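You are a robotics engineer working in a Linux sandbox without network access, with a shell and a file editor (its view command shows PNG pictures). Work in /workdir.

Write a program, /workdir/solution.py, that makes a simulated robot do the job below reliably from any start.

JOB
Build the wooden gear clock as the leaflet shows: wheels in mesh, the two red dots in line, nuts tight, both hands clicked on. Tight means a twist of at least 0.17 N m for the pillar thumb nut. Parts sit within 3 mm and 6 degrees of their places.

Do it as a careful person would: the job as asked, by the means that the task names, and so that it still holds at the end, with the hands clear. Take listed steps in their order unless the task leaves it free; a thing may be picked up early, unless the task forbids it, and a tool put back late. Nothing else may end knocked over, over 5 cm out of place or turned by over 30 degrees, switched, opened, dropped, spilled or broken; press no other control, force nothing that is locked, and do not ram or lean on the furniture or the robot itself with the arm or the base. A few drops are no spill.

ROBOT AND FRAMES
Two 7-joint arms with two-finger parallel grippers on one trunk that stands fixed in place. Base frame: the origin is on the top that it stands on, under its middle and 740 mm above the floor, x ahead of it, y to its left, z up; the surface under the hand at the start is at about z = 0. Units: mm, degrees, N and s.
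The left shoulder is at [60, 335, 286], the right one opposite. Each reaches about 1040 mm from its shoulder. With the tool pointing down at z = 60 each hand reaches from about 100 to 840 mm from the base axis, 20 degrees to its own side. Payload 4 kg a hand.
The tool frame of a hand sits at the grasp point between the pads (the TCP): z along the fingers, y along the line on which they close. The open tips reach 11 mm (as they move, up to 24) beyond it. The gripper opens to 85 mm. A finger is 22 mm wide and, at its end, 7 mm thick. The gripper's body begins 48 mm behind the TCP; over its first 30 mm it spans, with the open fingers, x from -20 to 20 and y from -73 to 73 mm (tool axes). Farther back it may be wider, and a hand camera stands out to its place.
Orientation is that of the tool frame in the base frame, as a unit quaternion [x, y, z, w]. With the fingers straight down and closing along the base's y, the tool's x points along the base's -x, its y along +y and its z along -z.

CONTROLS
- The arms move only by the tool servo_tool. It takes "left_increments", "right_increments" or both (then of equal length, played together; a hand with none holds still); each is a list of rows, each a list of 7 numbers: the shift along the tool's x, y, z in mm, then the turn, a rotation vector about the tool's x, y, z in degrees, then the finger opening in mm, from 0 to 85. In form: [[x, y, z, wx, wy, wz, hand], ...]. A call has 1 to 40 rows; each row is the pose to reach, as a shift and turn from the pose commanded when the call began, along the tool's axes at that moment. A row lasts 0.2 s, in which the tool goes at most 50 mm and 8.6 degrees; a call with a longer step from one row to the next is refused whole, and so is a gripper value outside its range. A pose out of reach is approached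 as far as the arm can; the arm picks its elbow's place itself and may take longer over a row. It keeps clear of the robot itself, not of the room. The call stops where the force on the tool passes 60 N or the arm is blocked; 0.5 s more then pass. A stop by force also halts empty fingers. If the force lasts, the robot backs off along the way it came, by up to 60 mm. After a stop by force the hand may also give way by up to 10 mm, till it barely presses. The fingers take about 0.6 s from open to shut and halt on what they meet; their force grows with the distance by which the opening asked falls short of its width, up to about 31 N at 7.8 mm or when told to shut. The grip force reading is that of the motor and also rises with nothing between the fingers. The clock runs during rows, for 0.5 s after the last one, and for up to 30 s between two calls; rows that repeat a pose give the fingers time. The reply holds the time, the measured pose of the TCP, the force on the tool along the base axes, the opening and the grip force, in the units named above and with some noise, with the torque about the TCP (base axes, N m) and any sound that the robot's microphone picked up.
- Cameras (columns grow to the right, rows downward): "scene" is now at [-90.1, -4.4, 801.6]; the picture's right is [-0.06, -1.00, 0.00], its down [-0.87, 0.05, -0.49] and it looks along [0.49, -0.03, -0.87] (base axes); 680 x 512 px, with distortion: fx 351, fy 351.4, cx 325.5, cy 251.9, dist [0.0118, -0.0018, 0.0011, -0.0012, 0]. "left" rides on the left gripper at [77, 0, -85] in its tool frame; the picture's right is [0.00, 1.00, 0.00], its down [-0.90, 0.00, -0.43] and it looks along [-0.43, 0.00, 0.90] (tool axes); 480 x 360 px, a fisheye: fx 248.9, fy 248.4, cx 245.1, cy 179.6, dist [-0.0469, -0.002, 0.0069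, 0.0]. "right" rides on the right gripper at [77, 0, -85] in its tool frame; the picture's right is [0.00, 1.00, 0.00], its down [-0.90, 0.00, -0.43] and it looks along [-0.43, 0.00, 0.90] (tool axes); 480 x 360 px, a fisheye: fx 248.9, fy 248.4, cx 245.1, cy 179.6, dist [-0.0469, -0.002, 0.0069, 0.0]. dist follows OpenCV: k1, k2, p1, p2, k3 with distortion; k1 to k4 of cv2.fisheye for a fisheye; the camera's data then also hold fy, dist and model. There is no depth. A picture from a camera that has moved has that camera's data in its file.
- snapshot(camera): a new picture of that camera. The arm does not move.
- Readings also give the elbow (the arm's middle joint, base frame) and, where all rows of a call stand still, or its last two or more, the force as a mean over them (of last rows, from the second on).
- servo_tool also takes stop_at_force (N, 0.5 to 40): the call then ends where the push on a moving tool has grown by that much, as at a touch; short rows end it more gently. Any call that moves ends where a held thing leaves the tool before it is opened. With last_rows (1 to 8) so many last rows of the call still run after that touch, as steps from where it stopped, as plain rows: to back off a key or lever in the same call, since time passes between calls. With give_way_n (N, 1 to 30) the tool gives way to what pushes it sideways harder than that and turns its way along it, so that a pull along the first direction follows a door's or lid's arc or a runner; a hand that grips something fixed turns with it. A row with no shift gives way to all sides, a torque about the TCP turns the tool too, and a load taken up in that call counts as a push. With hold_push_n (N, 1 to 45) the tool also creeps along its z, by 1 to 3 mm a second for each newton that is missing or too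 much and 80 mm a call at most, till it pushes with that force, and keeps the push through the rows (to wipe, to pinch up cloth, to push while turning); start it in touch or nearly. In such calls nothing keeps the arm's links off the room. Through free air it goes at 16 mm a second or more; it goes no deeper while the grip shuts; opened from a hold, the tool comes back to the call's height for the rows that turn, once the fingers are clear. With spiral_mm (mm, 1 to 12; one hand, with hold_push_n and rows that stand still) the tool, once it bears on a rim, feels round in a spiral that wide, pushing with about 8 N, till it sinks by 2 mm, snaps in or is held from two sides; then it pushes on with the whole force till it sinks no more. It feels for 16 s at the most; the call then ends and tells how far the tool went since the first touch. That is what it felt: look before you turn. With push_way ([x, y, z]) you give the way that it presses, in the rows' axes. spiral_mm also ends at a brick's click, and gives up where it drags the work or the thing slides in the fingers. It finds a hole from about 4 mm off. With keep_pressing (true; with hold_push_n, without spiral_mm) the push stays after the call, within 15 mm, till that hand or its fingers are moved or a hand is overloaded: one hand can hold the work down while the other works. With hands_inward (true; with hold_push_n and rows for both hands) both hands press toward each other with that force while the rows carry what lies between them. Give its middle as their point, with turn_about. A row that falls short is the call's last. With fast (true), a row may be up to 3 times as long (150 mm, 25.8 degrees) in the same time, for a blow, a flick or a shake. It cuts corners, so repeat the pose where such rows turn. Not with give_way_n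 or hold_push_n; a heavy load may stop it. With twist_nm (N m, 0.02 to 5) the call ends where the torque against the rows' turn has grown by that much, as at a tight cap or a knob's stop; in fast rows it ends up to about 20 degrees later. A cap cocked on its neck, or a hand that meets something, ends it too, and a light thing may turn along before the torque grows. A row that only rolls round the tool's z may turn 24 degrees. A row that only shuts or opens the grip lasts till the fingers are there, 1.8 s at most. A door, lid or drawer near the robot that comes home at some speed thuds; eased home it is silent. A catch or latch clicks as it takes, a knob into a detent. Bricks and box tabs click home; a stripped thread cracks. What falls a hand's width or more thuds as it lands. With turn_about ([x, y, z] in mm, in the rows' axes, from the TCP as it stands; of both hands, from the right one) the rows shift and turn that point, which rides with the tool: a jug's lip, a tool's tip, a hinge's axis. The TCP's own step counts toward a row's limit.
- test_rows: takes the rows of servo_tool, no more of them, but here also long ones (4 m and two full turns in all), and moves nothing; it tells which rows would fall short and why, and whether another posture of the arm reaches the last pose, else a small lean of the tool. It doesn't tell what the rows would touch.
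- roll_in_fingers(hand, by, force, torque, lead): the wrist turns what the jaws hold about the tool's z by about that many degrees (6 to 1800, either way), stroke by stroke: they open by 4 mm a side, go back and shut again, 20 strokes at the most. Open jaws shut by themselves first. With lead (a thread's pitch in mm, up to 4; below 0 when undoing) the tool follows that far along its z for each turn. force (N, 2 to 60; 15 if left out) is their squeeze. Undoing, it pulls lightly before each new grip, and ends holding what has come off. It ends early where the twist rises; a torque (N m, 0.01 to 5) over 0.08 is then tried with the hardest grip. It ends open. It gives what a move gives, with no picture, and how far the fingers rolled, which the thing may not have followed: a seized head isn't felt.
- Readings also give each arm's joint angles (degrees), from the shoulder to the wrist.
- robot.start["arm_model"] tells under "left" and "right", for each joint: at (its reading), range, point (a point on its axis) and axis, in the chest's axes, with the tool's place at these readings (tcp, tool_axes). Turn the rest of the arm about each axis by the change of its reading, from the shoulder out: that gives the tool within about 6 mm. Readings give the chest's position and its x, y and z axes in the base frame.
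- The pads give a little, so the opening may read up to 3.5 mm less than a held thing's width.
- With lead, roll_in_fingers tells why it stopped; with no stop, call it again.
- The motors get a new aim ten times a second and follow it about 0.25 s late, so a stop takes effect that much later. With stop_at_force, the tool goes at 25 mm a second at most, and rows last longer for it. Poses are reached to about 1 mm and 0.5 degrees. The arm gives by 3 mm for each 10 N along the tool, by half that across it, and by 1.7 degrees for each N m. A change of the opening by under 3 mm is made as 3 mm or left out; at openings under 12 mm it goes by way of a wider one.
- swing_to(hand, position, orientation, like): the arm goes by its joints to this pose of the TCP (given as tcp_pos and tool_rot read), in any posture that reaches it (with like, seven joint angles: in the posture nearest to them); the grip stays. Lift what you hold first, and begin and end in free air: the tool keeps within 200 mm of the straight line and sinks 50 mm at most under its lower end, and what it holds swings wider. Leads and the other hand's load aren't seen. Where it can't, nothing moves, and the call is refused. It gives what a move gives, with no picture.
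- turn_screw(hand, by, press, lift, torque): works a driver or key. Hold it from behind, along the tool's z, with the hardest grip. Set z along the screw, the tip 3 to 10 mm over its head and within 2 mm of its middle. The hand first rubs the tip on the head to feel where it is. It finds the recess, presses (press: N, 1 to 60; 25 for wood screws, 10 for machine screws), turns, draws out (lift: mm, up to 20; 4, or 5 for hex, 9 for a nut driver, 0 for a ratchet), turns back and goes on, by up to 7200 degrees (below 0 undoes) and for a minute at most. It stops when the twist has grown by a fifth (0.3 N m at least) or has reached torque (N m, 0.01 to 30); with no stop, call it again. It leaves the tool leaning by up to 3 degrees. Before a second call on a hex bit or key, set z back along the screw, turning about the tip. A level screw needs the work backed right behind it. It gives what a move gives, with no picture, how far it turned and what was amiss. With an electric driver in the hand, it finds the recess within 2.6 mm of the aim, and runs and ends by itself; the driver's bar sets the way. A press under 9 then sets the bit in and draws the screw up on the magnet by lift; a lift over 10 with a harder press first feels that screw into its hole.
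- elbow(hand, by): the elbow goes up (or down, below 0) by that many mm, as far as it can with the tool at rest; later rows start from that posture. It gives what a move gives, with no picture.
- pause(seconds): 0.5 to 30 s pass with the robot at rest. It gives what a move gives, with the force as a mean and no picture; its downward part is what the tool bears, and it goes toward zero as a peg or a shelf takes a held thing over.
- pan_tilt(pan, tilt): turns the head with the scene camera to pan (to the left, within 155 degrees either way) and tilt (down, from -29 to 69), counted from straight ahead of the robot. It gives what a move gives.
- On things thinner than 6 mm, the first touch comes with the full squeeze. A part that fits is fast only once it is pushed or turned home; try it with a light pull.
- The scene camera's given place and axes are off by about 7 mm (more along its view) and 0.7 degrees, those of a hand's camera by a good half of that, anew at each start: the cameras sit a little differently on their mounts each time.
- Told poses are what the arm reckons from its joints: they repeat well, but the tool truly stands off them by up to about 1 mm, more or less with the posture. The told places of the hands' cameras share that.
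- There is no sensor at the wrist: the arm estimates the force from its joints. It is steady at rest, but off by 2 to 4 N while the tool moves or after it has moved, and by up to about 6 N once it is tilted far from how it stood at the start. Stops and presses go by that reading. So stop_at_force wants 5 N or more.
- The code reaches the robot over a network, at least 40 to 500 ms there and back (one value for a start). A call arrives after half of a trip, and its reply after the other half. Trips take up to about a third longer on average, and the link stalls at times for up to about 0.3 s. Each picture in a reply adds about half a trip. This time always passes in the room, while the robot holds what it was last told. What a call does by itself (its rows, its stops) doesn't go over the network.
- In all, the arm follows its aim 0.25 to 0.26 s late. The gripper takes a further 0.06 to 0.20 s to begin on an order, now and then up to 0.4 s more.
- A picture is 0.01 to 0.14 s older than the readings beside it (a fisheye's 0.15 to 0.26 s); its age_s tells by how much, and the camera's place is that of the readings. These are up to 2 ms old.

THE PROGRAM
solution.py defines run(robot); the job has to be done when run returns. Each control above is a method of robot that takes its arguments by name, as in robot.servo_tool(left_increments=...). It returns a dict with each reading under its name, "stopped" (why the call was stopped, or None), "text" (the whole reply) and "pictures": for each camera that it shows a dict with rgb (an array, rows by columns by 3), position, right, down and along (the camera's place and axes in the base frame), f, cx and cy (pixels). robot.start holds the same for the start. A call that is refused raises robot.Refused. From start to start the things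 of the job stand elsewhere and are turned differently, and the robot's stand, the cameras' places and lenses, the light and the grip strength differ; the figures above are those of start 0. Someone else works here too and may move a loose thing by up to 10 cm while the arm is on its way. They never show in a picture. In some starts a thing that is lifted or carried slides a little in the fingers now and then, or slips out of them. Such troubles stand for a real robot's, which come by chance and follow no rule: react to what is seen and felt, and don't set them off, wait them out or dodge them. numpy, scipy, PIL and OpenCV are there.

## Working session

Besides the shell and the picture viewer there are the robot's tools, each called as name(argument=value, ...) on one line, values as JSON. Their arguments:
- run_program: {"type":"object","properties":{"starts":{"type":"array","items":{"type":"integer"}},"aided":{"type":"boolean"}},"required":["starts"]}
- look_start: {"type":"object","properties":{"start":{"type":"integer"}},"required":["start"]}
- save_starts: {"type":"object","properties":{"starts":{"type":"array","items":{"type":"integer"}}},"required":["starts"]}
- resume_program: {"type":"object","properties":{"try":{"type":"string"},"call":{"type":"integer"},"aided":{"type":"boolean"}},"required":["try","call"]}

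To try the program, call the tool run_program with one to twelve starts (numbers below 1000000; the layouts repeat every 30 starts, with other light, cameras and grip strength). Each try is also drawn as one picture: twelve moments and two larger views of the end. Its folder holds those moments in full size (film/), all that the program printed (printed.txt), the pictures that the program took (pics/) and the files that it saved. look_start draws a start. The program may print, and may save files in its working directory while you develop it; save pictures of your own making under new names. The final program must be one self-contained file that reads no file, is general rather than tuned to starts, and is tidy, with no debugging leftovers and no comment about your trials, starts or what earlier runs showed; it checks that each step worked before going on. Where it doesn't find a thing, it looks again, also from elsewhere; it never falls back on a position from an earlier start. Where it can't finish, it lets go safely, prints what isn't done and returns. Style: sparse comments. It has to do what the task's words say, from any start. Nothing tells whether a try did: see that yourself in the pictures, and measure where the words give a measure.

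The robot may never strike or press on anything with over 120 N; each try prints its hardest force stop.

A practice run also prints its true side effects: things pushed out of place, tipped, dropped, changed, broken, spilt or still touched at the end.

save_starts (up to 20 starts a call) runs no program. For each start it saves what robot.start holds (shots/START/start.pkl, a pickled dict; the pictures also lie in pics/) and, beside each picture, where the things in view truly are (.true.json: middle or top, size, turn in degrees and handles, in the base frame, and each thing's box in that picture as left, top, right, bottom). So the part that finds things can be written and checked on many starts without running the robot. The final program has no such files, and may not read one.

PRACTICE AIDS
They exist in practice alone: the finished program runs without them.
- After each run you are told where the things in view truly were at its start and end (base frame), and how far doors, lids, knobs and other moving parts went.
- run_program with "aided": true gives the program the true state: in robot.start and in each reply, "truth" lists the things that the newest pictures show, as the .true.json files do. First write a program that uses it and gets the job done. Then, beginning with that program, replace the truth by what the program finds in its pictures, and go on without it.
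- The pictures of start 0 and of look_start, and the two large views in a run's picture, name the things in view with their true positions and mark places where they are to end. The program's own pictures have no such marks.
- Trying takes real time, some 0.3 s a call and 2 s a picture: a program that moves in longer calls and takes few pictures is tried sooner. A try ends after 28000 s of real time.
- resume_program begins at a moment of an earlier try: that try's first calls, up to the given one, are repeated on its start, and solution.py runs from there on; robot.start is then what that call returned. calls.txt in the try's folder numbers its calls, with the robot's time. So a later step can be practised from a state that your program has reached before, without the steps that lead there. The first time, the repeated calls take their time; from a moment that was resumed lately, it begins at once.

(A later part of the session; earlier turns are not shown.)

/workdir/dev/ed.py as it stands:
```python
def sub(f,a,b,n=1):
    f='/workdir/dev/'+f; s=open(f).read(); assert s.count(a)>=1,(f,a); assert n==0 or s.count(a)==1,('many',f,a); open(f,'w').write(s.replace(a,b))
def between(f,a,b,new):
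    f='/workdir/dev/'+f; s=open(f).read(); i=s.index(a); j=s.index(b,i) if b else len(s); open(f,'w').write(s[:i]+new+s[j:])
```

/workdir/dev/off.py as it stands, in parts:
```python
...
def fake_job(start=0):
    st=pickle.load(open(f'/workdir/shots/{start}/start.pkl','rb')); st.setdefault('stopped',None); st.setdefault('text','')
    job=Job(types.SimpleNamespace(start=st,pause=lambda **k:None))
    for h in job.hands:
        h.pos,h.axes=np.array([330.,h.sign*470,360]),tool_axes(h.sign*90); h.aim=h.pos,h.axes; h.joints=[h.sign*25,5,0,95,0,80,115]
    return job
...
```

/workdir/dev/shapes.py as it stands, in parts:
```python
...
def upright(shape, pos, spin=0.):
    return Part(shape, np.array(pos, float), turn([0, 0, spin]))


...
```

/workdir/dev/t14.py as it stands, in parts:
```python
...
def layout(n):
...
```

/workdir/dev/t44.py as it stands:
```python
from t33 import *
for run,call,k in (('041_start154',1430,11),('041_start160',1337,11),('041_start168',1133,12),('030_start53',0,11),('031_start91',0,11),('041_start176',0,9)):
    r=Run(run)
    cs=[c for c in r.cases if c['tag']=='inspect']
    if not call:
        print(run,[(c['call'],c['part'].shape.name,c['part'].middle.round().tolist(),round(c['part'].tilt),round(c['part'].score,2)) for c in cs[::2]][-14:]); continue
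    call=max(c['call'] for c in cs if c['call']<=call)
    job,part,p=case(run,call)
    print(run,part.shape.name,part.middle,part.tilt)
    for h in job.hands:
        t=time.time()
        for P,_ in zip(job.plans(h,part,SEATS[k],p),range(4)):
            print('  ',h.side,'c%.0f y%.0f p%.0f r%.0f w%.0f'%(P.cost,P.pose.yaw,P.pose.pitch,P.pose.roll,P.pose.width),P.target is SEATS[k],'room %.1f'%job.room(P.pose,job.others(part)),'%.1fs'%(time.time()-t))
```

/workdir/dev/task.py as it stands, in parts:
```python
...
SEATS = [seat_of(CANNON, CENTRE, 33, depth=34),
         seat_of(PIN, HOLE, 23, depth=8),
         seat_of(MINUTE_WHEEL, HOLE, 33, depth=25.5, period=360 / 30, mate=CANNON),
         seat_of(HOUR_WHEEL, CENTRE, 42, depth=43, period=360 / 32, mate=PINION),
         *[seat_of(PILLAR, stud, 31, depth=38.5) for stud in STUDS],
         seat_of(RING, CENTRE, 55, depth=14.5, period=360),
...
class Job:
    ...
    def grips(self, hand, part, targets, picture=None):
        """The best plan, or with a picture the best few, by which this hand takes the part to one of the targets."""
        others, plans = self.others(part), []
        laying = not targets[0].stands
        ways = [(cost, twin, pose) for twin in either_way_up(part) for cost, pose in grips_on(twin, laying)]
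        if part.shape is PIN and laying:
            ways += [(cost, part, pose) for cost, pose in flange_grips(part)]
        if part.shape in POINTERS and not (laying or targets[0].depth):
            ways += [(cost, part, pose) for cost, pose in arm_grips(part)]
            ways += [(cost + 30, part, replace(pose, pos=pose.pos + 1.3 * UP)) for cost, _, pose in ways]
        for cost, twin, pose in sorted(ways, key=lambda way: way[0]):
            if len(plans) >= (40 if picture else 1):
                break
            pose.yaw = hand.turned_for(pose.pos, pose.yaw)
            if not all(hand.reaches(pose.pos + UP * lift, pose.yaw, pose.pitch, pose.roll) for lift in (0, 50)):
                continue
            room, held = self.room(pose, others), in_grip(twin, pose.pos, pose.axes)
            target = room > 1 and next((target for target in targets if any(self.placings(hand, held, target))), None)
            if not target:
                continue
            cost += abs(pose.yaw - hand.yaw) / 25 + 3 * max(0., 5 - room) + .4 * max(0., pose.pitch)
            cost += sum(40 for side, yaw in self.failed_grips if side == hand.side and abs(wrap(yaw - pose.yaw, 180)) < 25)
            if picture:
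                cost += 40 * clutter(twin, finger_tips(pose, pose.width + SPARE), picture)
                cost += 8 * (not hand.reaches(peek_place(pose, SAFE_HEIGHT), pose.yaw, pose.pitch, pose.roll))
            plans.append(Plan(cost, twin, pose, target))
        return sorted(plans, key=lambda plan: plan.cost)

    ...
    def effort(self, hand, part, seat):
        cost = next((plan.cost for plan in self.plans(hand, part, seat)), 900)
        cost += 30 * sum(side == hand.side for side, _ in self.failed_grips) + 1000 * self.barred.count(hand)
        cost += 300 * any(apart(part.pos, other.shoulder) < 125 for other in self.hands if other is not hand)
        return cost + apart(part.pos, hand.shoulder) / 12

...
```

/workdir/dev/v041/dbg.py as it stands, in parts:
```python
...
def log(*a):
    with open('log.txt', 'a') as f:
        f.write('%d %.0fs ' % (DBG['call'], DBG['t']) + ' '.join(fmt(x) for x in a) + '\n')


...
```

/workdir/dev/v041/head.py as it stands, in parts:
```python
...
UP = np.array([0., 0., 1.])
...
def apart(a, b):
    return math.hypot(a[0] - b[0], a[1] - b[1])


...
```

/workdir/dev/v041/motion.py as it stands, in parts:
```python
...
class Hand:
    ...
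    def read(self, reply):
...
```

View /workdir/v/b.png

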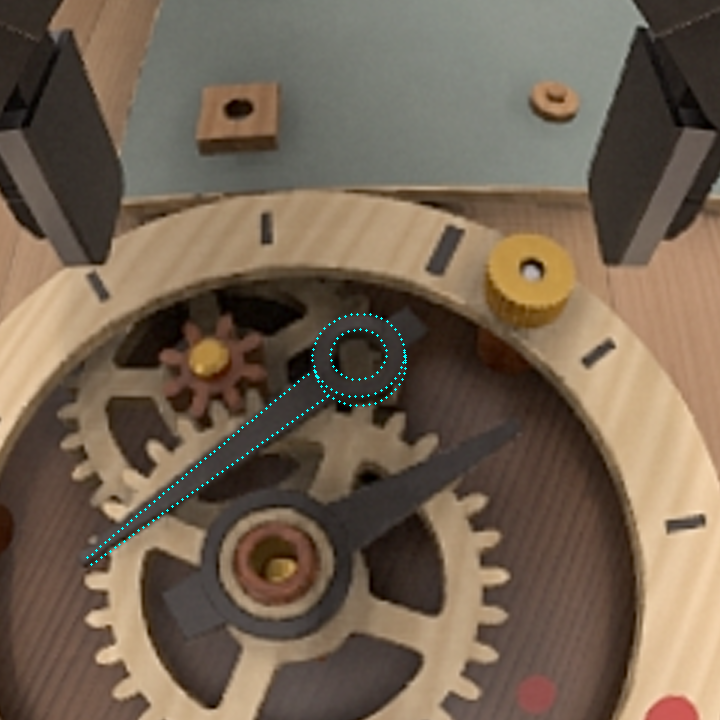

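```bash
cd /workdir/dev; cat > e15.py <<'E'
from ed import *
sub('task.py', """            ways += [(cost + 30, part, replace(pose, pos=pose.pos + 1.3 * UP)) for cost, _, pose in ways]
""", """            ways += [(cost + 20 * lift, part, replace(pose, pos=pose.pos + lift * UP))
                     for cost, _, pose in ways for lift in (1.5, 3.5, 5.5)]
""")
E
python3 e15.py; sed -i "s/,('030_start53',0,11),('031_start91',0,11),('041_start176',0,9))/)/" t44.py; timeout 300 python3 t44.py 2>&1 | cut -c1-200 | tail -9; timeout 250 python3 t14.py 13 25 | cut -c1-150; cat > t46.py <<'E'
from t14 import *
for n in range(30):
    job=fake_job(n); L=layout(n); job.plate=L[0]; job.loose=[]
    for p in L[1:]:
        d=[apart(p.pos,h.shoulder) for h in job.hands]
        if min(d)<150:
            seat=next(s for s in SEATS if s.shape is p.shape); job.built=[upright(s.shape,s.pos,0) for s in SEATS[:SEATS.index(seat)]]
            print(n,p.shape.name,p.pos.round(),np.round(d),[round(job.effort(h,p,seat)) for h in job.hands])
E
python3 t46.py
```

```text
041_start168 long hand [265.46 -16.57  53.32] 4.346343608916181
   left c329 y39 p0 r-2 w7 False room 1.3 0.2s
   left c332 y219 p0 r2 w7 False room 1.3 0.2s
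   left c347 y39 p-8 r-2 w7 False room 1.3 0.2s
   left c353 y219 p8 r2 w7 False room 1.3 0.2s
   right c329 y-141 p0 r2 w7 False room 1.3 0.1s
   right c340 y39 p0 r-2 w7 False room 1.3 0.1s
   right c350 y-141 p8 r2 w7 False room 1.3 0.1s
   right c371 y-141 p16 r2 w7 False room 1.2 0.1s
--- 13 [283.  40.   0.] 0.0
  cannon pinion  [357. 222.  44.] T0 | l c2 y142 p0 seat | r c5 y-218 p0 seat   0.1s
  arbor pin      [266. 216.  30.] T0 | l c15 y82 p8 seat | r c1 y-106 p0 seat   0.1s
  minute wheel   [245. 332.  30.] T0 | l c32 y315 p-16 seat | r c5 y-218 p0 seat   0.1s
  hour wheel     [367. 332.  38.] T0 | l c2 y142 p0 seat | r c13 y-120 p-8 seat   0.1s
  ring pillar    [ 198. -125.   27.] T0 | l c2 y142 p0 seat | r c5 y-218 p0 seat   0.1s
  ring pillar    [ 198. -205.   27.] T0 | l c2 y142 p0 seat | r c27 y-8 p-16 seat   0.1s
  ring pillar    [ 176. -304.   24.] T0 | l c2 y138 p0 seat | r c167 y-34 p-32 rest T0   0.3s
  chapter ring   [ 353. -225.   23.] T0 | l c3 y165 p0 seat | r c4 y-195 p0 seat   0.1s
  thumb nut      [ 198. -165.   21.] T0 | l c2 y142 p0 seat | r c17 y-142 p8 seat   0.1s
  thumb nut      [ 198. -245.   21.] T0 | l c2 y142 p0 seat | r c37 y-22 p-24 seat   0.1s
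  thumb nut      [ 142. -358.    6.] T0 | l c18 y189 p8 seat | r c197 y-201 p40 rest T0   0.2s
  short hand     [ 321. -199.   23.] T0 | l c4 y0 p0 seat | r c4 y-180 p0 seat   0.0s
  long hand      [ 321. -251.   23.] T0 | l c4 y180 p0 seat | r c4 y-180 p0 seat   0.0s
--- 25 [216. -90.   0.] -178.00000000000003
  cannon pinion  [342. 106.  44.] T0 | l c7 y265 p0 seat | r c0 y-95 p0 seat   0.1s
  arbor pin      [227. 146.  30.] T0 | l c2 y52 p0 seat | r c6 y-241 p0 seat   0.1s
  minute wheel   [241. 226.  30.] T0 | l c16 y130 p8 seat | r c0 y-95 p0 seat   0.1s
  hour wheel     [363. 215.  38.] T0 | l c7 y265 p0 seat | r c0 y-95 p0 seat   0.1s
  ring pillar    [ 198. -275.   27.] T0 | l c2 y142 p0 seat | r c37 y-22 p-24 seat   0.1s
  ring pillar    [ 198. -355.   27.] T0 | l c22 y218 p8 seat | r c52 y-218 p24 seat   0.1s
  ring pillar    [ 198. -435.   27.] T0 | l c23 y97 p-16 seat | r c42 y-218 p16 seat   0.1s
  chapter ring   [ 353. -375.   23.] T0 | l c3 y165 p0 seat | r c4 y-195 p0 seat   0.1s
  thumb nut      [ 198. -315.   21.] T0 | l c2 y142 p0 seat | r c48 y-195 p24 seat   0.1s
  thumb nut      [ 198. -395.   21.] T0 | l c25 y142 p-16 seat | r c35 y-67 p-24 seat   0.1s
  thumb nut      [ 146. -440.    6.] T0 | l c23 y99 p-16 seat | r c50 y-254 p24 seat   0.1s
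  short hand     [ 321. -349.   23.] T0 | l none | r c124 y-180 p0 rest T0   0.0s
  long hand      [ 321. -401.   23.] T0 | l none | r c4 y-180 p0 seat   0.0s
4 ring pillar [ 181. -304.   15.] [649. 123.] [356, 178]
4 ring pillar [ 182. -384.   15.] [728. 130.] [82, 59]
4 thumb nut [ 181. -264.   16.] [610. 139.] [53, 57]
4 thumb nut [ 181. -344.   16.] [688. 119.] [359, 184]
7 thumb nut [ 199. -369.    0.] [718. 140.] [80, 61]
8 ring pillar [ 174. -391.   12.] [734. 128.] [82, 176]
8 thumb nut [ 198. -345.   16.] [693. 140.] [60, 59]
9 thumb nut [ 192. -265.    1.] [605. 149.] [53, 57]
10 thumb nut [ 169. -366.    0.] [709. 110.] [379, 193]
12 ring pillar [ 178. -303.   12.] [648. 122.] [360, 178]
12 ring pillar [ 195. -402.   12.] [748. 150.] [87, 61]
12 thumb nut [ 198. -345.   16.] [693. 138.] [60, 59]
13 ring pillar [ 176. -304.   12.] [649. 121.] [356, 178]
13 thumb nut [ 142. -358.    0.] [698.  86.] [377, 204]
14 ring pillar [ 198. -305.   15.] [653. 138.] [57, 59]
14 ring pillar [ 198. -385.   15.] [732. 144.] [82, 47]
14 thumb nut [ 198. -345.   16.] [692. 135.] [60, 59]
15 arbor pin [168. 243.  25.] [133. 589.] [248, 228]
16 ring pillar [ 198. -305.   15.] [654. 135.] [57, 59]
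16 thumb nut [ 198. -265.   16.] [615. 147.] [53, 49]
16 thumb nut [ 198. -345.   16.] [693. 134.] [60, 59]
17 thumb nut [ 179. -257.    0.] [604. 142.] [56, 57]
18 ring pillar [ 186. -308.   15.] [654. 129.] [58, 57]
18 ring pillar [ 188. -388.   15.] [733. 139.] [82, 60]
18 thumb nut [ 185. -268.   16.] [615. 142.] [54, 58]
18 thumb nut [ 171. -353.   14.] [696. 113.] [369, 66]
19 ring pillar [ 198. -305.   15.] [653. 141.] [57, 60]
19 thumb nut [ 182. -362.   13.] [706. 125.] [378, 194]
20 thumb nut [ 150. -329.    1.] [670.  91.] [360, 189]
23 ring pillar [ 170. -332.   15.] [676. 106.] [357, 192]
23 thumb nut [ 174. -293.   16.] [638. 118.] [354, 183]
23 thumb nut [ 123. -403.    0.] [741.  91.] [373, 191]
25 ring pillar [ 198. -355.   15.] [701. 140.] [78, 60]
25 thumb nut [ 198. -315.   16.] [662. 140.] [57, 59]
25 thumb nut [ 146. -440.    1.] [778. 136.] [88, 61]
```

```bash
cd /workdir/dev; python3 mk.py final; python3 lint.py; grep -n -E "DBG|log\(|show\(" ../solution.py | head; mkdir -p v042; cp head.py shapes.py vision.py motion.py grips.py task.py dbg.py v042/; cp ../solution.py v042/final.py
```

```text
1879 lines
unused local ends in spokes
unused local x in joined
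unused local y in joined
unused local z in joined
unused local gap in grey
unused local now in misses
unused local plain in standing
unused local start in rows
unused local axes in rows
unused local attempt in travel
unused local size in box_points
unused local low in clearance
unused local swings in closing_lines
unused param gap in finger_tips
unused param part in others
unused local others in take_stock
unused local radius in rests
unused local z in rests
unused local period in rests
unused def run
unused def __post_init__
unused name run
unknown attrs set()
max line 133
219:# Ranges of log(red / green), log(green / blue) and log brightness against the picture's median.
330:    tone = np.log(cv2.GaussianBlur(rgb, (0, 0), blur) + 25)
358:        cast = np.median(np.log(sample(self.rgb, self.project(pads)) + 10), axis=0)
359:        return cast - cast.mean() + np.median(np.log(self.rgb[20:200:4, 60:420:4] + 10).mean(2))
400:        blur = min((.8, 1.4, 2.4, 4.), key=lambda b: abs(math.log(b / blur)))
555:    tone = cv2.GaussianBlur(np.log(rgb + 25) @ np.float32(shape.tint), (0, 0), 1.5)
567:            red, green, blue = (np.log(sample(picture.rgb, picture.project(points + shifts[:, None])) + 10) - picture.grey).T
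601:                reds.append((np.log(sample(picture.rgb, picture.project(dot))[0] + 10) - picture.grey) @ RED)
1102:        tones.append(-np.diff(np.log(sample(picture.rgb, picture.project(points)) + 10)))
```

```bash
cd /workdir/runs; python3 - <<'E'
import glob,re,math
for d in sorted(glob.glob('0[34]*_start*')):
    try: L=open(d+'/log.txt').read().splitlines()
    except: continue
    for i,l in enumerate(L):
        m=re.search(r'inspected (\w+) (\w+ \w+) \[(\S+) (\S+) ',l)
        if m and math.hypot(float(m[3])-60,float(m[4])+335)<130:
            nxt=next((x for x in L[i+1:] if re.search('inspected|TROUBLE|closed',x)),'')
            if 'inspected' in nxt: continue
            g=next((x for x in L[i+1:] if re.search('grip |TROUBLE',x)),'')
            if int(d[9:])%30 in (13,20,23) and 'TROUBLE' in nxt: continue
            print(d,int(d[9:])%30,m[1],m[2],round(math.hypot(float(m[3])-60,float(m[4])+335)),'calls',int(nxt.split()[0])-int(l.split()[0]),'FAIL' if 'TROUBLE' in nxt else 'ok',g[-12:])
E
```

```text
030_start34 4 left ring pillar 125 calls 7 ok .0 0 to seat
030_start34 4 left thumb nut 121 calls 42 FAIL ot get at it
030_start34 4 left thumb nut 121 calls 42 FAIL ot get at it
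030_start34 4 right thumb nut 121 calls 10 ok 2 to rest T0
030_start38 8 left ring pillar 128 calls 27 ok  -24 to seat
030_start43 13 left ring pillar 119 calls 7 ok .5 0 to seat
030_start43 13 right thumb nut 85 calls 14 ok 0 to rest T0
030_start48 18 left ring pillar 127 calls 24 ok .5 0 to seat
030_start48 18 left thumb nut 112 calls 42 FAIL ot get at it
030_start48 18 left thumb nut 112 calls 37 ok .0 8 to seat
030_start53 23 left ring pillar 110 calls 24 ok .0 0 to seat
030_start53 23 left thumb nut 120 calls 7 ok .0 0 to seat
030_start53 23 right thumb nut 92 calls 13 ok 0 to rest T0
031_start68 8 left ring pillar 127 calls 17 ok 17.2 to seat
031_start70 10 left thumb nut 113 calls 30 ok 21.2 to seat
031_start73 13 left ring pillar 120 calls 7 ok 17.2 to seat
031_start73 13 right thumb nut 85 calls 14 ok 2 to rest T0
031_start78 18 right ring pillar 129 calls 6 ok 2 to rest T0
031_start78 18 left thumb nut 113 calls 28 ok 21.2 to seat
031_start83 23 left ring pillar 110 calls 42 ok 17.2 to seat
031_start83 23 left thumb nut 121 calls 8 ok 21.2 to seat
031_start83 23 right thumb nut 92 calls 7 ok 2 to rest T0
040_start132 12 left ring pillar 123 calls 7 ok 17.2 to seat
040_start139 19 left thumb nut 125 calls 10 ok 21.2 to seat
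040_start139 19 right thumb nut 120 calls 7 ok 2 to rest T0
041_start154 4 left ring pillar 124 calls 82 FAIL ot get at it
041_start154 4 left ring pillar 124 calls 82 FAIL ot get at it
041_start154 4 left thumb nut 121 calls 82 FAIL ot get at it
041_start154 4 left thumb nut 121 calls 12 ok 21.2 to seat
041_start160 10 left thumb nut 112 calls 31 FAIL 21.2 to seat
041_start160 10 left thumb nut 124 calls 9 ok 21.2 to seat
041_start163 13 left ring pillar 120 calls 7 ok 17.2 to seat
041_start168 18 right ring pillar 129 calls 6 ok 17.2 to seat
041_start168 18 left thumb nut 113 calls 82 FAIL ot get at it
041_start168 18 left thumb nut 112 calls 11 ok 21.2 to seat
041_start173 23 left ring pillar 110 calls 15 ok 17.2 to seat
041_start173 23 left thumb nut 121 calls 7 ok 21.2 to seat
```

```bash
cd /workdir/dev; sed -i 's/apart(part.pos, other.shoulder) < 125/apart(part.pos, other.shoulder) < 100/' task.py; python3 mk.py final; cp task.py v042/; cp ../solution.py v042/final.py
```

```text
1879 lines
```

run_program(starts=[193,200,203,190,205,181,184,195,198,188,183,185], aided=false)

```text
start 193: the program ran to its end; ended at 1754 s after 876 calls; force stops 0; side effects: none; picture: runs/042_start193/film.png
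truly, at the start (base frame, mm): walnut back plate middle [283.0, 40.0, 35.0], turned -90.0 degrees; brass arbor pin middle [266.0, 216.0, 30.0], turned -106.0 degrees; cannon pinion middle [357.0, 222.0, 44.0], turned -90.0 degrees; minute wheel middle [245.0, 332.0, 30.0], turned -90.0 degrees; hour wheel middle [367.0, 332.0, 38.0], turned -90.0 degrees; chapter ring middle [353.0, -225.0, 23.0], turned -90.0 degrees; ring pillar middle [198.0, -125.0, 27.0], turned -90.0 degrees; ring pillar middle [198.0, -205.0, 27.0], turned -90.0 degrees; ring pillar middle [176.0, -304.0, 24.0], turned 123.0 degrees; pillar thumb nut middle [198.0, -165.0, 21.0], turned -90.0 degrees; pillar thumb nut middle [198.0, -245.0, 21.0], turned -90.0 degrees; pillar thumb nut middle [142.0, -358.0, 6.0], turned -96.0 degrees; short black pointer middle [338.0, -199.0, 23.0], turned -90.0 degrees; long black pointer middle [354.0, -251.0, 23.0], turned -90.0 degrees; gear clock leaflet middle [577.0, 47.0, 133.0], turned -88.0 degrees; chapter ring board middle [313.0, -225.0, 12.0], turned -90.0 degrees
truly, at the end (base frame, mm): walnut back plate middle [285.0, 41.0, 35.0], turned -92.0 degrees; brass arbor pin middle [244.0, 85.0, 41.0], turned -107.0 degrees; cannon pinion middle [285.0, 42.0, 59.0], turned -83.0 degrees; minute wheel middle [243.0, 85.0, 43.0], turned -90.0 degrees; hour wheel middle [286.0, 42.0, 60.0], turned -92.0 degrees; chapter ring middle [285.0, 42.0, 58.0], turned -92.0 degrees; ring pillar middle [312.0, 130.0, 43.0], turned -91.0 degrees; pillar thumb nut middle [312.0, 130.0, 66.0], turned -105.0 degrees; pillar thumb nut middle [348.0, -26.0, 66.0], turned -89.0 degrees; pillar thumb nut middle [195.0, 21.0, 66.0], turned -167.0 degrees;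 short black pointer middle [296.0, 55.0, 74.0], turned -37.0 degrees; long black pointer middle [300.0, 12.0, 82.0], turned -152.0 degrees; wheel rack middle [307.0, 287.0, 13.0], turned -90.0 degrees; green cloth middle [182.0, 679.0, 17.0], its own corners [[141.0, 794.0, 1.0], [170.0, 702.0, 1.0], [298.0, 583.0, 1.0], [118.0, 642.0, 1.0]], 25% lying open; chapter ring board middle [313.0, -225.0, 12.0], turned -90.0 degrees
The clock is built.

start 200: the program ran to its end; ended at 2908 s after 1671 calls; force stops 0; side effects: none; picture: runs/042_start200/film.png
truly, at the start (base frame, mm): walnut back plate middle [334.0, 44.0, 35.0], turned -86.0 degrees; brass arbor pin middle [264.0, 269.0, 19.0], turned -178.0 degrees; cannon pinion middle [399.0, 231.0, 44.0], turned -90.0 degrees; minute wheel middle [287.0, 340.0, 30.0], turned -90.0 degrees; hour wheel middle [409.0, 341.0, 38.0], turned -90.0 degrees; chapter ring middle [391.0, -230.0, 23.0], turned -93.0 degrees; ring pillar middle [242.0, -122.0, 27.0], turned -93.0 degrees; ring pillar middle [238.0, -202.0, 27.0], turned -93.0 degrees; ring pillar middle [232.0, -299.0, 24.0], turned -24.0 degrees; pillar thumb nut middle [240.0, -162.0, 21.0], turned -93.0 degrees; pillar thumb nut middle [235.0, -242.0, 21.0], turned -93.0 degrees; pillar thumb nut middle [150.0, -329.0, 6.0], turned 36.0 degrees; short black pointer middle [378.0, -203.0, 23.0], turned -93.0 degrees; long black pointer middle [391.0, -256.0, 23.0], turned -93.0 degrees; gear clock leaflet middle [617.0, 123.0, 133.0], turned -90.0 degrees; chapter ring board middle [351.0, -228.0, 12.0], turned -93.0 degrees
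truly, at the end (base frame, mm): walnut back plate middle [340.0, 49.0, 35.0], turned -91.0 degrees; brass arbor pin middle [298.0, 92.0, 41.0], turned -12.0 degrees; cannon pinion middle [340.0, 48.0, 59.0], turned -96.0 degrees; minute wheel middle [298.0, 91.0, 43.0], turned -120.0 degrees; hour wheel middle [340.0, 48.0, 60.0], turned -96.0 degrees; chapter ring middle [342.0, 49.0, 68.0], turned -93.0 degrees; ring pillar middle [250.0, 26.0, 43.0], turned 16.0 degrees; pillar thumb nut middle [316.0, -40.0, 72.0], turned 98.0 degrees; pillar thumb nut middle [404.0, -18.0, 68.0], turned 180.0 degrees; pillar thumb nut middle [150.0, -329.0, 6.0], turned 36.0 degrees; short black pointer middle [378.0, -203.0, 23.0], turned -93.0 degrees; long black pointer middle [391.0, -256.0, 23.0], turned -93.0 degrees; wheel rack middle [349.0, 295.0, 13.0], turned -90.0 degrees; green cloth middle [232.0, 679.0, 17.0], its own corners [[191.0, 794.0, 1.0], [220.0, 702.0, 1.0], [348.0, 583.0, 1.0], [168.0, 642.0, 1.0]], 25% lying open; chapter ring board middle [351.0, -228.0, 12.0], turned -93.0 degrees
Stopped. thumb nut: its seat cannot be made out.
Not fitted: thumb nut, thumb nut, short hand, long hand.

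start 203: the program ran to its end; ended at 1818 s after 1034 calls; force stops 0; side effects: none; picture: runs/042_start203/film.png
truly, at the start (base frame, mm): walnut back plate middle [234.0, -11.0, 35.0], turned -92.0 degrees; brass arbor pin middle [219.0, 174.0, 32.0], turned -94.0 degrees; cannon pinion middle [344.0, 175.0, 44.0], turned -94.0 degrees; minute wheel middle [240.0, 293.0, 30.0], turned -94.0 degrees; hour wheel middle [362.0, 284.0, 38.0], turned -94.0 degrees; chapter ring middle [330.0, -287.0, 23.0], turned -95.0 degrees; ring pillar middle [185.0, -173.0, 27.0], turned -95.0 degrees; ring pillar middle [206.0, -262.0, 24.0], turned -91.0 degrees; ring pillar middle [170.0, -332.0, 27.0], turned -95.0 degrees; pillar thumb nut middle [181.0, -213.0, 21.0], turned -95.0 degrees; pillar thumb nut middle [174.0, -293.0, 21.0], turned -95.0 degrees; pillar thumb nut middle [123.0, -403.0, 6.0], turned -62.0 degrees; short black pointer middle [318.0, -259.0, 23.0], turned -95.0 degrees; long black pointer middle [329.0, -313.0, 23.0], turned -95.0 degrees; gear clock leaflet middle [577.0, 13.0, 133.0], turned -91.0 degrees; chapter ring board middle [290.0, -283.0, 12.0], turned -95.0 degrees
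truly, at the end (base frame, mm): walnut back plate middle [234.0, -10.0, 35.0], turned -97.0 degrees; brass arbor pin middle [198.0, 37.0, 41.0], turned -102.0 degrees; cannon pinion middle [235.0, -10.0, 59.0], turned -104.0 degrees; minute wheel middle [198.0, 37.0, 43.0], turned -115.0 degrees; hour wheel middle [235.0, -10.0, 60.0], turned -128.0 degrees; chapter ring middle [235.0, -11.0, 58.0], turned -97.0 degrees; ring pillar middle [270.0, 75.0, 43.0], turned -101.0 degrees; ring pillar middle [291.0, -84.0, 43.0], turned -78.0 degrees; ring pillar middle [143.0, -22.0, 43.0], turned -103.0 degrees; pillar thumb nut middle [291.0, -83.0, 66.0], turned -109.0 degrees; pillar thumb nut middle [270.0, 75.0, 66.0], turned -109.0 degrees; pillar thumb nut middle [143.0, -22.0, 66.0], turned -84.0 degrees; short black pointer middle [247.0, 3.0, 74.0], turned -43.0 degrees; long black pointer middle [249.0, -40.0, 82.0], turned -155.0 degrees; chapter ring board middle [290.0, -283.0, 12.0], turned -95.0 degrees; green cloth middle [182.0, 629.0, 17.0], its own corners [[141.0, 744.0, 1.0], [170.0, 652.0, 1.0], [298.0, 533.0, 1.0], [117.0, 592.0, 1.0]], 25% lying open
The clock is built.

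start 190: the program ran to its end; ended at 3005 s after 1880 calls; force stops 0; side effects: none; picture: runs/042_start190/film.png
truly, at the start (base frame, mm): walnut back plate middle [333.0, -10.0, 35.0], turned -90.0 degrees; brass arbor pin middle [337.0, 157.0, 30.0], turned -4.0 degrees; cannon pinion middle [393.0, 180.0, 44.0], turned -90.0 degrees; minute wheel middle [281.0, 290.0, 30.0], turned -90.0 degrees; hour wheel middle [403.0, 290.0, 38.0], turned -90.0 degrees; chapter ring middle [403.0, -275.0, 23.0], turned -90.0 degrees; ring pillar middle [248.0, -175.0, 27.0], turned -90.0 degrees; ring pillar middle [248.0, -255.0, 27.0], turned -90.0 degrees; ring pillar middle [248.0, -335.0, 27.0], turned -90.0 degrees; pillar thumb nut middle [248.0, -215.0, 21.0], turned -90.0 degrees; pillar thumb nut middle [248.0, -295.0, 21.0], turned -90.0 degrees; pillar thumb nut middle [169.0, -366.0, 6.0], turned 123.0 degrees; short black pointer middle [388.0, -249.0, 23.0], turned -90.0 degrees; long black pointer middle [404.0, -301.0, 23.0], turned -90.0 degrees; gear clock leaflet middle [621.0, 35.0, 133.0], turned -89.0 degrees; wheel rack middle [343.0, 245.0, 13.0], turned -90.0 degrees
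truly, at the end (base frame, mm): walnut back plate middle [336.0, 9.0, 35.0], turned -110.0 degrees; brass arbor pin middle [311.0, 64.0, 41.0], turned -30.0 degrees; cannon pinion middle [361.0, 22.0, 57.0], turned 21.0 degrees; minute wheel middle [311.0, 65.0, 43.0], turned 77.0 degrees; hour wheel middle [361.0, 22.0, 58.0], turned -9.0 degrees; chapter ring middle [337.0, 10.0, 58.0], turned -110.0 degrees; ring pillar middle [374.0, -74.0, 43.0], turned -110.0 degrees; ring pillar middle [244.0, 19.0, 43.0], turned -110.0 degrees; pillar thumb nut middle [375.0, -75.0, 66.0], turned -119.0 degrees; pillar thumb nut middle [244.0, 18.0, 66.0], turned -106.0 degrees; pillar thumb nut middle [390.0, 85.0, 66.0], turned 101.0 degrees; short black pointer middle [348.0, 17.0, 76.0], turned -60.0 degrees; long black pointer middle [404.0, -301.0, 23.0], turned -90.0 degrees; green cloth middle [232.0, 629.0, 17.0], its own corners [[191.0, 744.0, 1.0], [220.0, 652.0, 1.0], [348.0, 533.0, 1.0], [168.0, 592.0, 1.0]], 25% lying open; chapter ring board middle [363.0, -275.0, 12.0], turned -90.0 degrees; wheel rack middle [343.0, 245.0, 13.0], turned -90.0 degrees
Stopped. short hand: it has not stayed on its seat.
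Not fitted: short hand, long hand.

start 205: the program ran to its end; ended at 1953 s after 1013 calls; force stops 0; side effects: none; picture: runs/042_start205/film.png
truly, at the start (base frame, mm): walnut back plate middle [216.0, -90.0, 35.0], turned 92.0 degrees; brass arbor pin middle [227.0, 146.0, 30.0], turned -23.0 degrees; cannon pinion middle [343.0, 106.0, 44.0], turned -95.0 degrees; minute wheel middle [241.0, 226.0, 30.0], turned -95.0 degrees; hour wheel middle [363.0, 215.0, 38.0], turned -95.0 degrees; chapter ring middle [353.0, -375.0, 23.0], turned -90.0 degrees; ring pillar middle [198.0, -275.0, 27.0], turned -90.0 degrees; ring pillar middle [198.0, -355.0, 27.0], turned -90.0 degrees; ring pillar middle [198.0, -435.0, 27.0], turned -90.0 degrees; pillar thumb nut middle [198.0, -315.0, 21.0], turned -90.0 degrees; pillar thumb nut middle [198.0, -395.0, 21.0], turned -90.0 degrees; pillar thumb nut middle [146.0, -440.0, 6.0], turned -36.0 degrees; short black pointer middle [338.0, -349.0, 23.0], turned -90.0 degrees; long black pointer middle [354.0, -401.0, 23.0], turned -90.0 degrees; gear clock leaflet middle [572.0, -140.0, 133.0], turned -91.0 degrees; chapter ring board middle [313.0, -375.0, 12.0], turned -90.0 degrees
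truly, at the end (base frame, mm): walnut back plate middle [218.0, -90.0, 35.0], turned 91.0 degrees; brass arbor pin middle [261.0, -132.0, 41.0], turned -23.0 degrees; cannon pinion middle [217.0, -90.0, 59.0], turned -99.0 degrees; minute wheel middle [261.0, -132.0, 43.0], turned -94.0 degrees; hour wheel middle [218.0, -90.0, 60.0], turned -99.0 degrees; chapter ring middle [217.0, -91.0, 58.0], turned 91.0 degrees; ring pillar middle [307.0, -65.0, 43.0], turned -61.0 degrees; ring pillar middle [151.0, -27.0, 43.0], turned -90.0 degrees; ring pillar middle [195.0, -180.0, 43.0], turned 14.0 degrees; pillar thumb nut middle [196.0, -180.0, 66.0], turned -103.0 degrees; pillar thumb nut middle [151.0, -26.0, 66.0], turned -88.0 degrees; pillar thumb nut middle [306.0, -64.0, 66.0], turned -48.0 degrees; short black pointer middle [208.0, -104.0, 74.0], turned 145.0 degrees; long black pointer middle [201.0, -61.0, 82.0], turned 29.0 degrees; chapter ring board middle [313.0, -375.0, 12.0], turned -90.0 degrees; green cloth middle [182.0, 529.0, 17.0], its own corners [[141.0, 644.0, 1.0], [170.0, 552.0, 1.0], [298.0, 433.0, 1.0], [118.0, 492.0, 1.0]], 25% lying open
The clock is built.

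start 181: the program ran to its end; ended at 1717 s after 941 calls; force stops 0; side effects: none; picture: runs/042_start181/film.png
truly, at the start (base frame, mm): walnut back plate middle [319.0, -16.0, 35.0], turned -95.0 degrees; brass arbor pin middle [245.0, 248.0, 30.0], turned -62.0 degrees; cannon pinion middle [389.0, 191.0, 44.0], turned -98.0 degrees; minute wheel middle [294.0, 317.0, 30.0], turned -98.0 degrees; hour wheel middle [415.0, 299.0, 38.0], turned -98.0 degrees; chapter ring middle [403.0, -275.0, 23.0], turned -90.0 degrees; ring pillar middle [248.0, -175.0, 27.0], turned -90.0 degrees; ring pillar middle [248.0, -255.0, 27.0], turned -90.0 degrees; ring pillar middle [248.0, -335.0, 27.0], turned -90.0 degrees; pillar thumb nut middle [248.0, -215.0, 21.0], turned -90.0 degrees; pillar thumb nut middle [248.0, -295.0, 21.0], turned -90.0 degrees; pillar thumb nut middle [221.0, -409.0, 10.0], turned 176.0 degrees; short black pointer middle [388.0, -249.0, 23.0], turned -90.0 degrees; long black pointer middle [404.0, -301.0, 23.0], turned -90.0 degrees; gear clock leaflet middle [626.0, 5.0, 133.0], turned -88.0 degrees; chapter ring board middle [363.0, -275.0, 12.0], turned -90.0 degrees
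truly, at the end (base frame, mm): walnut back plate middle [307.0, -19.0, 35.0], turned -117.0 degrees; brass arbor pin middle [289.0, 38.0, 41.0], turned -86.0 degrees; cannon pinion middle [307.0, -19.0, 59.0], turned -112.0 degrees; minute wheel middle [289.0, 38.0, 43.0], turned -103.0 degrees; hour wheel middle [307.0, -18.0, 60.0], turned -111.0 degrees; chapter ring middle [307.0, -19.0, 58.0], turned -118.0 degrees; ring pillar middle [216.0, 1.0, 43.0], turned -113.0 degrees; ring pillar middle [334.0, -107.0, 43.0], turned -112.0 degrees; pillar thumb nut middle [335.0, -107.0, 66.0], turned -126.0 degrees; pillar thumb nut middle [369.0, 49.0, 66.0], turned -95.0 degrees; pillar thumb nut middle [216.0, 1.0, 66.0], turned 25.0 degrees; short black pointer middle [322.0, -10.0, 74.0], turned -62.0 degrees; long black pointer middle [309.0, -52.0, 82.0], turned -177.0 degrees; green cloth middle [232.0, 629.0, 17.0], its own corners [[191.0, 744.0, 1.0], [220.0, 652.0, 1.0], [348.0, 533.0, 1.0], [167.0, 592.0, 1.0]], 25% lying open; chapter ring board middle [363.0, -275.0, 12.0], turned -90.0 degrees; wheel rack middle [349.0, 263.0, 13.0], turned -98.0 degrees
The clock is built.

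start 184: the program ran to its end; ended at 1881 s after 1132 calls; force stops 0; side effects: none; picture: runs/042_start184/film.png
truly, at the start (base frame, mm): walnut back plate middle [269.0, -46.0, 35.0], turned -96.0 degrees; brass arbor pin middle [269.0, 116.0, 19.0], turned -56.0 degrees; cannon pinion middle [344.0, 141.0, 44.0], turned -90.0 degrees; minute wheel middle [232.0, 250.0, 30.0], turned -90.0 degrees; hour wheel middle [354.0, 251.0, 38.0], turned -90.0 degrees; chapter ring middle [336.0, -323.0, 23.0], turned -90.0 degrees; ring pillar middle [180.0, -224.0, 27.0], turned -90.0 degrees; ring pillar middle [181.0, -304.0, 27.0], turned -90.0 degrees; ring pillar middle [181.0, -384.0, 27.0], turned -90.0 degrees; pillar thumb nut middle [181.0, -264.0, 21.0], turned -90.0 degrees; pillar thumb nut middle [181.0, -344.0, 21.0], turned -90.0 degrees; pillar thumb nut middle [179.0, -482.0, 6.0], turned -108.0 degrees; short black pointer middle [321.0, -297.0, 23.0], turned -90.0 degrees; long black pointer middle [337.0, -349.0, 23.0], turned -90.0 degrees; gear clock leaflet middle [568.0, -62.0, 133.0], turned -92.0 degrees; chapter ring board middle [296.0, -323.0, 12.0], turned -90.0 degrees
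truly, at the end (base frame, mm): walnut back plate middle [273.0, -53.0, 35.0], turned -105.0 degrees; brass arbor pin middle [243.0, -1.0, 41.0], turned 178.0 degrees; cannon pinion middle [273.0, -53.0, 59.0], turned -104.0 degrees; minute wheel middle [243.0, -1.0, 43.0], turned -88.0 degrees; hour wheel middle [274.0, -53.0, 60.0], turned -98.0 degrees; chapter ring middle [273.0, -53.0, 58.0], turned -106.0 degrees; ring pillar middle [319.0, -133.0, 43.0], turned -116.0 degrees; pillar thumb nut middle [318.0, -133.0, 66.0], turned -118.0 degrees; pillar thumb nut middle [180.0, -53.0, 66.0], turned -123.0 degrees; pillar thumb nut middle [319.0, 27.0, 66.0], turned -131.0 degrees; short black pointer middle [287.0, -42.0, 74.0], turned -52.0 degrees; long black pointer middle [283.0, -85.0, 82.0], turned -163.0 degrees; chapter ring board middle [296.0, -323.0, 12.0], turned -90.0 degrees; green cloth middle [182.0, 579.0, 17.0], its own corners [[141.0, 694.0, 1.0], [170.0, 602.0, 1.0], [298.0, 483.0, 1.0], [118.0, 542.0, 1.0]], 25% lying open; wheel rack middle [294.0, 205.0, 13.0], turned -90.0 degrees
The clock is built.

start 195: the program ran to its end; ended at 2025 s after 1034 calls; force stops 0; side effects: none; picture: runs/042_start195/film.png
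truly, at the start (base frame, mm): walnut back plate middle [260.0, 85.0, 35.0], turned -84.0 degrees; brass arbor pin middle [177.0, 254.0, 14.0], turned -39.0 degrees; cannon pinion middle [355.0, 296.0, 44.0], turned -83.0 degrees; minute wheel middle [230.0, 392.0, 30.0], turned -83.0 degrees; hour wheel middle [351.0, 406.0, 38.0], turned -83.0 degrees; chapter ring middle [353.0, -175.0, 23.0], turned -90.0 degrees; ring pillar middle [198.0, -75.0, 27.0], turned -90.0 degrees; ring pillar middle [198.0, -155.0, 27.0], turned -90.0 degrees; ring pillar middle [198.0, -235.0, 27.0], turned -90.0 degrees; pillar thumb nut middle [198.0, -115.0, 21.0], turned -90.0 degrees; pillar thumb nut middle [198.0, -195.0, 21.0], turned -90.0 degrees; pillar thumb nut middle [214.0, -350.0, 6.0], turned -69.0 degrees; short black pointer middle [338.0, -149.0, 23.0], turned -90.0 degrees; long black pointer middle [354.0, -201.0, 23.0], turned -90.0 degrees; gear clock leaflet middle [575.0, 107.0, 133.0], turned -91.0 degrees; chapter ring board middle [313.0, -175.0, 12.0], turned -90.0 degrees
truly, at the end (base frame, mm): walnut back plate middle [262.0, 87.0, 35.0], turned -86.0 degrees; brass arbor pin middle [217.0, 126.0, 41.0], turned -81.0 degrees; cannon pinion middle [262.0, 87.0, 59.0], turned -88.0 degrees; minute wheel middle [217.0, 127.0, 43.0], turned -129.0 degrees; hour wheel middle [263.0, 87.0, 60.0], turned -89.0 degrees; chapter ring middle [262.0, 87.0, 58.0], turned -86.0 degrees; ring pillar middle [280.0, 178.0, 43.0], turned -92.0 degrees; ring pillar middle [175.0, 57.0, 43.0], turned -92.0 degrees; pillar thumb nut middle [175.0, 57.0, 66.0], turned -98.0 degrees; pillar thumb nut middle [332.0, 26.0, 66.0], turned -101.0 degrees; pillar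 thumb nut middle [280.0, 178.0, 66.0], turned -77.0 degrees; short black pointer middle [272.0, 102.0, 74.0], turned -31.0 degrees; long black pointer middle [282.0, 60.0, 82.0], turned -144.0 degrees; wheel rack middle [297.0, 354.0, 13.0], turned -83.0 degrees
The clock is built.

start 198: the program ran to its end; ended at 1901 s after 1124 calls; force stops 0; side effects: none; picture: runs/042_start198/film.png
truly, at the start (base frame, mm): walnut back plate middle [265.0, -64.0, 35.0], turned -91.0 degrees; brass arbor pin middle [294.0, 110.0, 30.0], turned -78.0 degrees; cannon pinion middle [342.0, 120.0, 44.0], turned -88.0 degrees; minute wheel middle [227.0, 226.0, 30.0], turned -88.0 degrees; hour wheel middle [349.0, 230.0, 38.0], turned -88.0 degrees; chapter ring middle [341.0, -325.0, 23.0], turned -89.0 degrees; ring pillar middle [184.0, -228.0, 27.0], turned -89.0 degrees; ring pillar middle [186.0, -308.0, 27.0], turned -89.0 degrees; ring pillar middle [188.0, -388.0, 27.0], turned -89.0 degrees; pillar thumb nut middle [185.0, -268.0, 21.0], turned -89.0 degrees; pillar thumb nut middle [172.0, -353.0, 19.0], turned -120.0 degrees; pillar thumb nut middle [135.0, -497.0, 6.0], turned -172.0 degrees; short black pointer middle [326.0, -299.0, 23.0], turned -89.0 degrees; long black pointer middle [343.0, -351.0, 23.0], turned -89.0 degrees; chapter ring board middle [301.0, -326.0, 12.0], turned -89.0 degrees; gear clock leaflet middle [568.0, -155.0, 133.0], turned -91.0 degrees
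truly, at the end (base frame, mm): walnut back plate middle [263.0, -62.0, 35.0], turned -93.0 degrees; brass arbor pin middle [223.0, -17.0, 41.0], turned -81.0 degrees; cannon pinion middle [263.0, -62.0, 59.0], turned -92.0 degrees; minute wheel middle [223.0, -17.0, 43.0], turned -103.0 degrees; hour wheel middle [263.0, -61.0, 60.0], turned -93.0 degrees; chapter ring middle [264.0, -62.0, 58.0], turned -93.0 degrees; ring pillar middle [292.0, 26.0, 43.0], turned -92.0 degrees; ring pillar middle [173.0, -80.0, 43.0], turned -103.0 degrees; ring pillar middle [324.0, -131.0, 43.0], turned -101.0 degrees; pillar thumb nut middle [324.0, -131.0, 66.0], turned -107.0 degrees; pillar thumb nut middle [172.0, -81.0, 66.0], turned -116.0 degrees; pillar thumb nut middle [292.0, 26.0, 66.0], turned 171.0 degrees; short black pointer middle [274.0, -48.0, 74.0], turned -39.0 degrees; long black pointer middle [278.0, -91.0, 82.0], turned -153.0 degrees; chapter ring board middle [301.0, -326.0, 12.0], turned -89.0 degrees; green cloth middle [182.0, 579.0, 17.0], its own corners [[141.0, 694.0, 1.0], [170.0, 602.0, 1.0], [298.0, 483.0, 1.0], [117.0, 542.0, 1.0]], 25% lying open
The clock is built.

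start 188: the program ran to its end; ended at 1774 s after 1021 calls; force stops 0; side effects: none; picture: runs/042_start188/film.png
truly, at the start (base frame, mm): walnut back plate middle [237.0, -51.0, 35.0], turned -98.0 degrees; brass arbor pin middle [215.0, 130.0, 32.0], turned -91.0 degrees; cannon pinion middle [340.0, 138.0, 44.0], turned -91.0 degrees; minute wheel middle [231.0, 250.0, 30.0], turned -91.0 degrees; hour wheel middle [353.0, 248.0, 38.0], turned -91.0 degrees; chapter ring middle [353.0, -325.0, 23.0], turned -90.0 degrees; ring pillar middle [198.0, -225.0, 27.0], turned -90.0 degrees; ring pillar middle [225.0, -283.0, 24.0], turned -178.0 degrees; ring pillar middle [174.0, -391.0, 24.0], turned -94.0 degrees; pillar thumb nut middle [208.0, -406.0, 18.0], turned 178.0 degrees; pillar thumb nut middle [198.0, -345.0, 21.0], turned -90.0 degrees; pillar thumb nut middle [242.0, -457.0, 6.0], turned -22.0 degrees; short black pointer middle [338.0, -299.0, 23.0], turned -90.0 degrees; long black pointer middle [354.0, -351.0, 23.0], turned -90.0 degrees; gear clock leaflet middle [577.0, -64.0, 133.0], turned -91.0 degrees; chapter ring board middle [313.0, -325.0, 12.0], turned -90.0 degrees
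truly, at the end (base frame, mm): walnut back plate middle [236.0, -49.0, 35.0], turned -100.0 degrees; brass arbor pin middle [202.0, -1.0, 41.0], turned -96.0 degrees; cannon pinion middle [236.0, -50.0, 59.0], turned -86.0 degrees; minute wheel middle [202.0, -1.0, 43.0], turned -113.0 degrees; hour wheel middle [236.0, -50.0, 60.0], turned -97.0 degrees; chapter ring middle [236.0, -49.0, 58.0], turned -100.0 degrees; ring pillar middle [289.0, -125.0, 43.0], turned -101.0 degrees; ring pillar middle [276.0, 35.0, 43.0], turned -179.0 degrees; ring pillar middle [144.0, -57.0, 43.0], turned -96.0 degrees; pillar thumb nut middle [275.0, 34.0, 66.0], turned 165.0 degrees; pillar thumb nut middle [289.0, -125.0, 66.0], turned -94.0 degrees; pillar thumb nut middle [242.0, -457.0, 6.0], turned -22.0 degrees; short black pointer middle [338.0, -299.0, 23.0], turned -90.0 degrees; long black pointer middle [354.0, -351.0, 23.0], turned -90.0 degrees; chapter ring board middle [313.0, -325.0, 12.0], turned -90.0 degrees; green cloth middle [182.0, 579.0, 17.0], its own corners [[141.0, 694.0, 1.0], [170.0, 602.0, 1.0], [298.0, 483.0, 1.0], [118.0, 542.0, 1.0]], 25% lying open
Stopped. thumb nut: the fingers came down on something.
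Not fitted: thumb nut, short hand, long hand.

start 183: the program ran to its end; ended at 2147 s after 1110 calls; force stops 0; side effects: none; picture: runs/042_start183/film.png
truly, at the start (base frame, mm): walnut back plate middle [303.0, -15.0, 35.0], turned -89.0 degrees; brass arbor pin middle [362.0, 169.0, 30.0], turned -173.0 degrees; cannon pinion middle [402.0, 168.0, 44.0], turned -90.0 degrees; minute wheel middle [291.0, 279.0, 30.0], turned -90.0 degrees; hour wheel middle [413.0, 278.0, 38.0], turned -90.0 degrees; chapter ring middle [403.0, -275.0, 23.0], turned -90.0 degrees; ring pillar middle [248.0, -175.0, 27.0], turned -90.0 degrees; ring pillar middle [229.0, -253.0, 24.0], turned 38.0 degrees; ring pillar middle [233.0, -335.0, 25.0], turned 1.0 degrees; pillar thumb nut middle [248.0, -215.0, 21.0], turned -90.0 degrees; pillar thumb nut middle [272.0, -298.0, 18.0], turned -14.0 degrees; pillar thumb nut middle [240.0, -429.0, 6.0], turned -166.0 degrees; short black pointer middle [388.0, -249.0, 23.0], turned -90.0 degrees; long black pointer middle [404.0, -301.0, 23.0], turned -90.0 degrees; gear clock leaflet middle [623.0, -27.0, 133.0], turned -90.0 degrees; wheel rack middle [353.0, 233.0, 13.0], turned -90.0 degrees
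truly, at the end (base frame, mm): walnut back plate middle [301.0, -21.0, 35.0], turned -116.0 degrees; brass arbor pin middle [281.0, 35.0, 41.0], turned -67.0 degrees; cannon pinion middle [301.0, -21.0, 59.0], turned -101.0 degrees; minute wheel middle [281.0, 35.0, 43.0], turned -127.0 degrees; hour wheel middle [302.0, -21.0, 60.0], turned -113.0 degrees; chapter ring middle [301.0, -21.0, 58.0], turned -116.0 degrees; ring pillar middle [333.0, -108.0, 43.0], turned -105.0 degrees; ring pillar middle [211.0, -4.0, 43.0], turned 1.0 degrees; ring pillar middle [362.0, 49.0, 43.0], turned -28.0 degrees; pillar thumb nut middle [332.0, -109.0, 66.0], turned -113.0 degrees; pillar thumb nut middle [210.0, -5.0, 66.0], turned -37.0 degrees; pillar thumb nut middle [361.0, 49.0, 66.0], turned 174.0 degrees; short black pointer middle [317.0, -13.0, 74.0], turned -61.0 degrees; long black pointer middle [304.0, -54.0, 82.0], turned -176.0 degrees; green cloth middle [232.0, 629.0, 17.0], its own corners [[191.0, 744.0, 1.0], [220.0, 652.0, 1.0], [348.0, 533.0, 1.0], [168.0, 592.0, 1.0]], 25% lying open; chapter ring board middle [363.0, -275.0, 12.0], turned -90.0 degrees
The clock is built.

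start 185: the program ran to its end; ended at 1651 s after 809 calls; force stops 0; side effects: none; picture: runs/042_start185/film.png
truly, at the start (base frame, mm): walnut back plate middle [315.0, -58.0, 35.0], turned -1.0 degrees; brass arbor pin middle [345.0, 144.0, 30.0], turned 123.0 degrees; cannon pinion middle [390.0, 131.0, 44.0], turned -91.0 degrees; minute wheel middle [280.0, 243.0, 30.0], turned -91.0 degrees; hour wheel middle [402.0, 241.0, 38.0], turned -91.0 degrees; chapter ring middle [403.0, -325.0, 23.0], turned -90.0 degrees; ring pillar middle [248.0, -225.0, 27.0], turned -90.0 degrees; ring pillar middle [219.0, -391.0, 24.0], turned 166.0 degrees; ring pillar middle [266.0, -379.0, 24.0], turned -75.0 degrees; pillar thumb nut middle [248.0, -265.0, 21.0], turned -90.0 degrees; pillar thumb nut middle [248.0, -345.0, 21.0], turned -90.0 degrees; pillar thumb nut middle [204.0, -499.0, 6.0], turned -68.0 degrees; short black pointer middle [388.0, -299.0, 23.0], turned -90.0 degrees; long black pointer middle [404.0, -351.0, 23.0], turned -90.0 degrees; gear clock leaflet middle [600.0, 41.0, 133.0], turned -86.0 degrees; chapter ring board middle [363.0, -325.0, 12.0], turned -90.0 degrees
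truly, at the end (base frame, mm): walnut back plate middle [317.0, -57.0, 35.0], turned -3.0 degrees; brass arbor pin middle [272.0, -97.0, 41.0], turned 122.0 degrees; cannon pinion middle [317.0, -57.0, 59.0], turned -92.0 degrees; minute wheel middle [272.0, -97.0, 43.0], turned -89.0 degrees; hour wheel middle [318.0, -57.0, 60.0], turned -95.0 degrees; chapter ring middle [317.0, -57.0, 58.0], turned -3.0 degrees; ring pillar middle [386.0, 5.0, 43.0], turned -77.0 degrees; ring pillar middle [336.0, -148.0, 43.0], turned -136.0 degrees; pillar thumb nut middle [229.0, -28.0, 66.0], turned -110.0 degrees; pillar thumb nut middle [386.0, 5.0, 66.0], turned -37.0 degrees; pillar thumb nut middle [336.0, -148.0, 66.0], turned -78.0 degrees; short black pointer middle [304.0, -46.0, 74.0], turned 52.0 degrees; long black pointer middle [347.0, -42.0, 82.0], turned -63.0 degrees; green cloth middle [232.0, 579.0, 17.0], its own corners [[191.0, 694.0, 1.0], [220.0, 602.0, 1.0], [348.0, 483.0, 1.0], [167.0, 542.0, 1.0]], 25% lying open; chapter ring board middle [363.0, -325.0, 12.0], turned -90.0 degrees; wheel rack middle [341.0, 197.0, 13.0], turned -91.0 degrees
The clock is built.
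```

```bash
cd /workdir/runs; ls 042_start200; head -5 042_start200/calls.txt | cut -c1-250; for r in 042_start*; do echo $r $(grep -c . $r/calls.txt) $(grep -c -i "left the tool" $r/calls.txt) $(grep -c -i thud $r/calls.txt); done; df -h /workdir | tail -1
```

```text
calls.txt
film
film.png
pics
printed.txt
solution.py
1 0.1 s test_rows
2 3.4 s servo_tool
3 3.5 s test_rows
4 6.7 s servo_tool
5 6.8 s test_rows
042_start181 941 0 0
042_start183 1110 0 0
042_start184 1132 0 0
042_start185 809 0 0
042_start188 1021 0 0
042_start190 1880 0 0
042_start193 876 0 0
042_start195 1034 0 0
042_start198 1124 0 0
042_start200 1671 0 0
042_start203 1034 0 0
042_start205 1013 0 0
/dev/vda        252G  4.1G   78G   6% /
```

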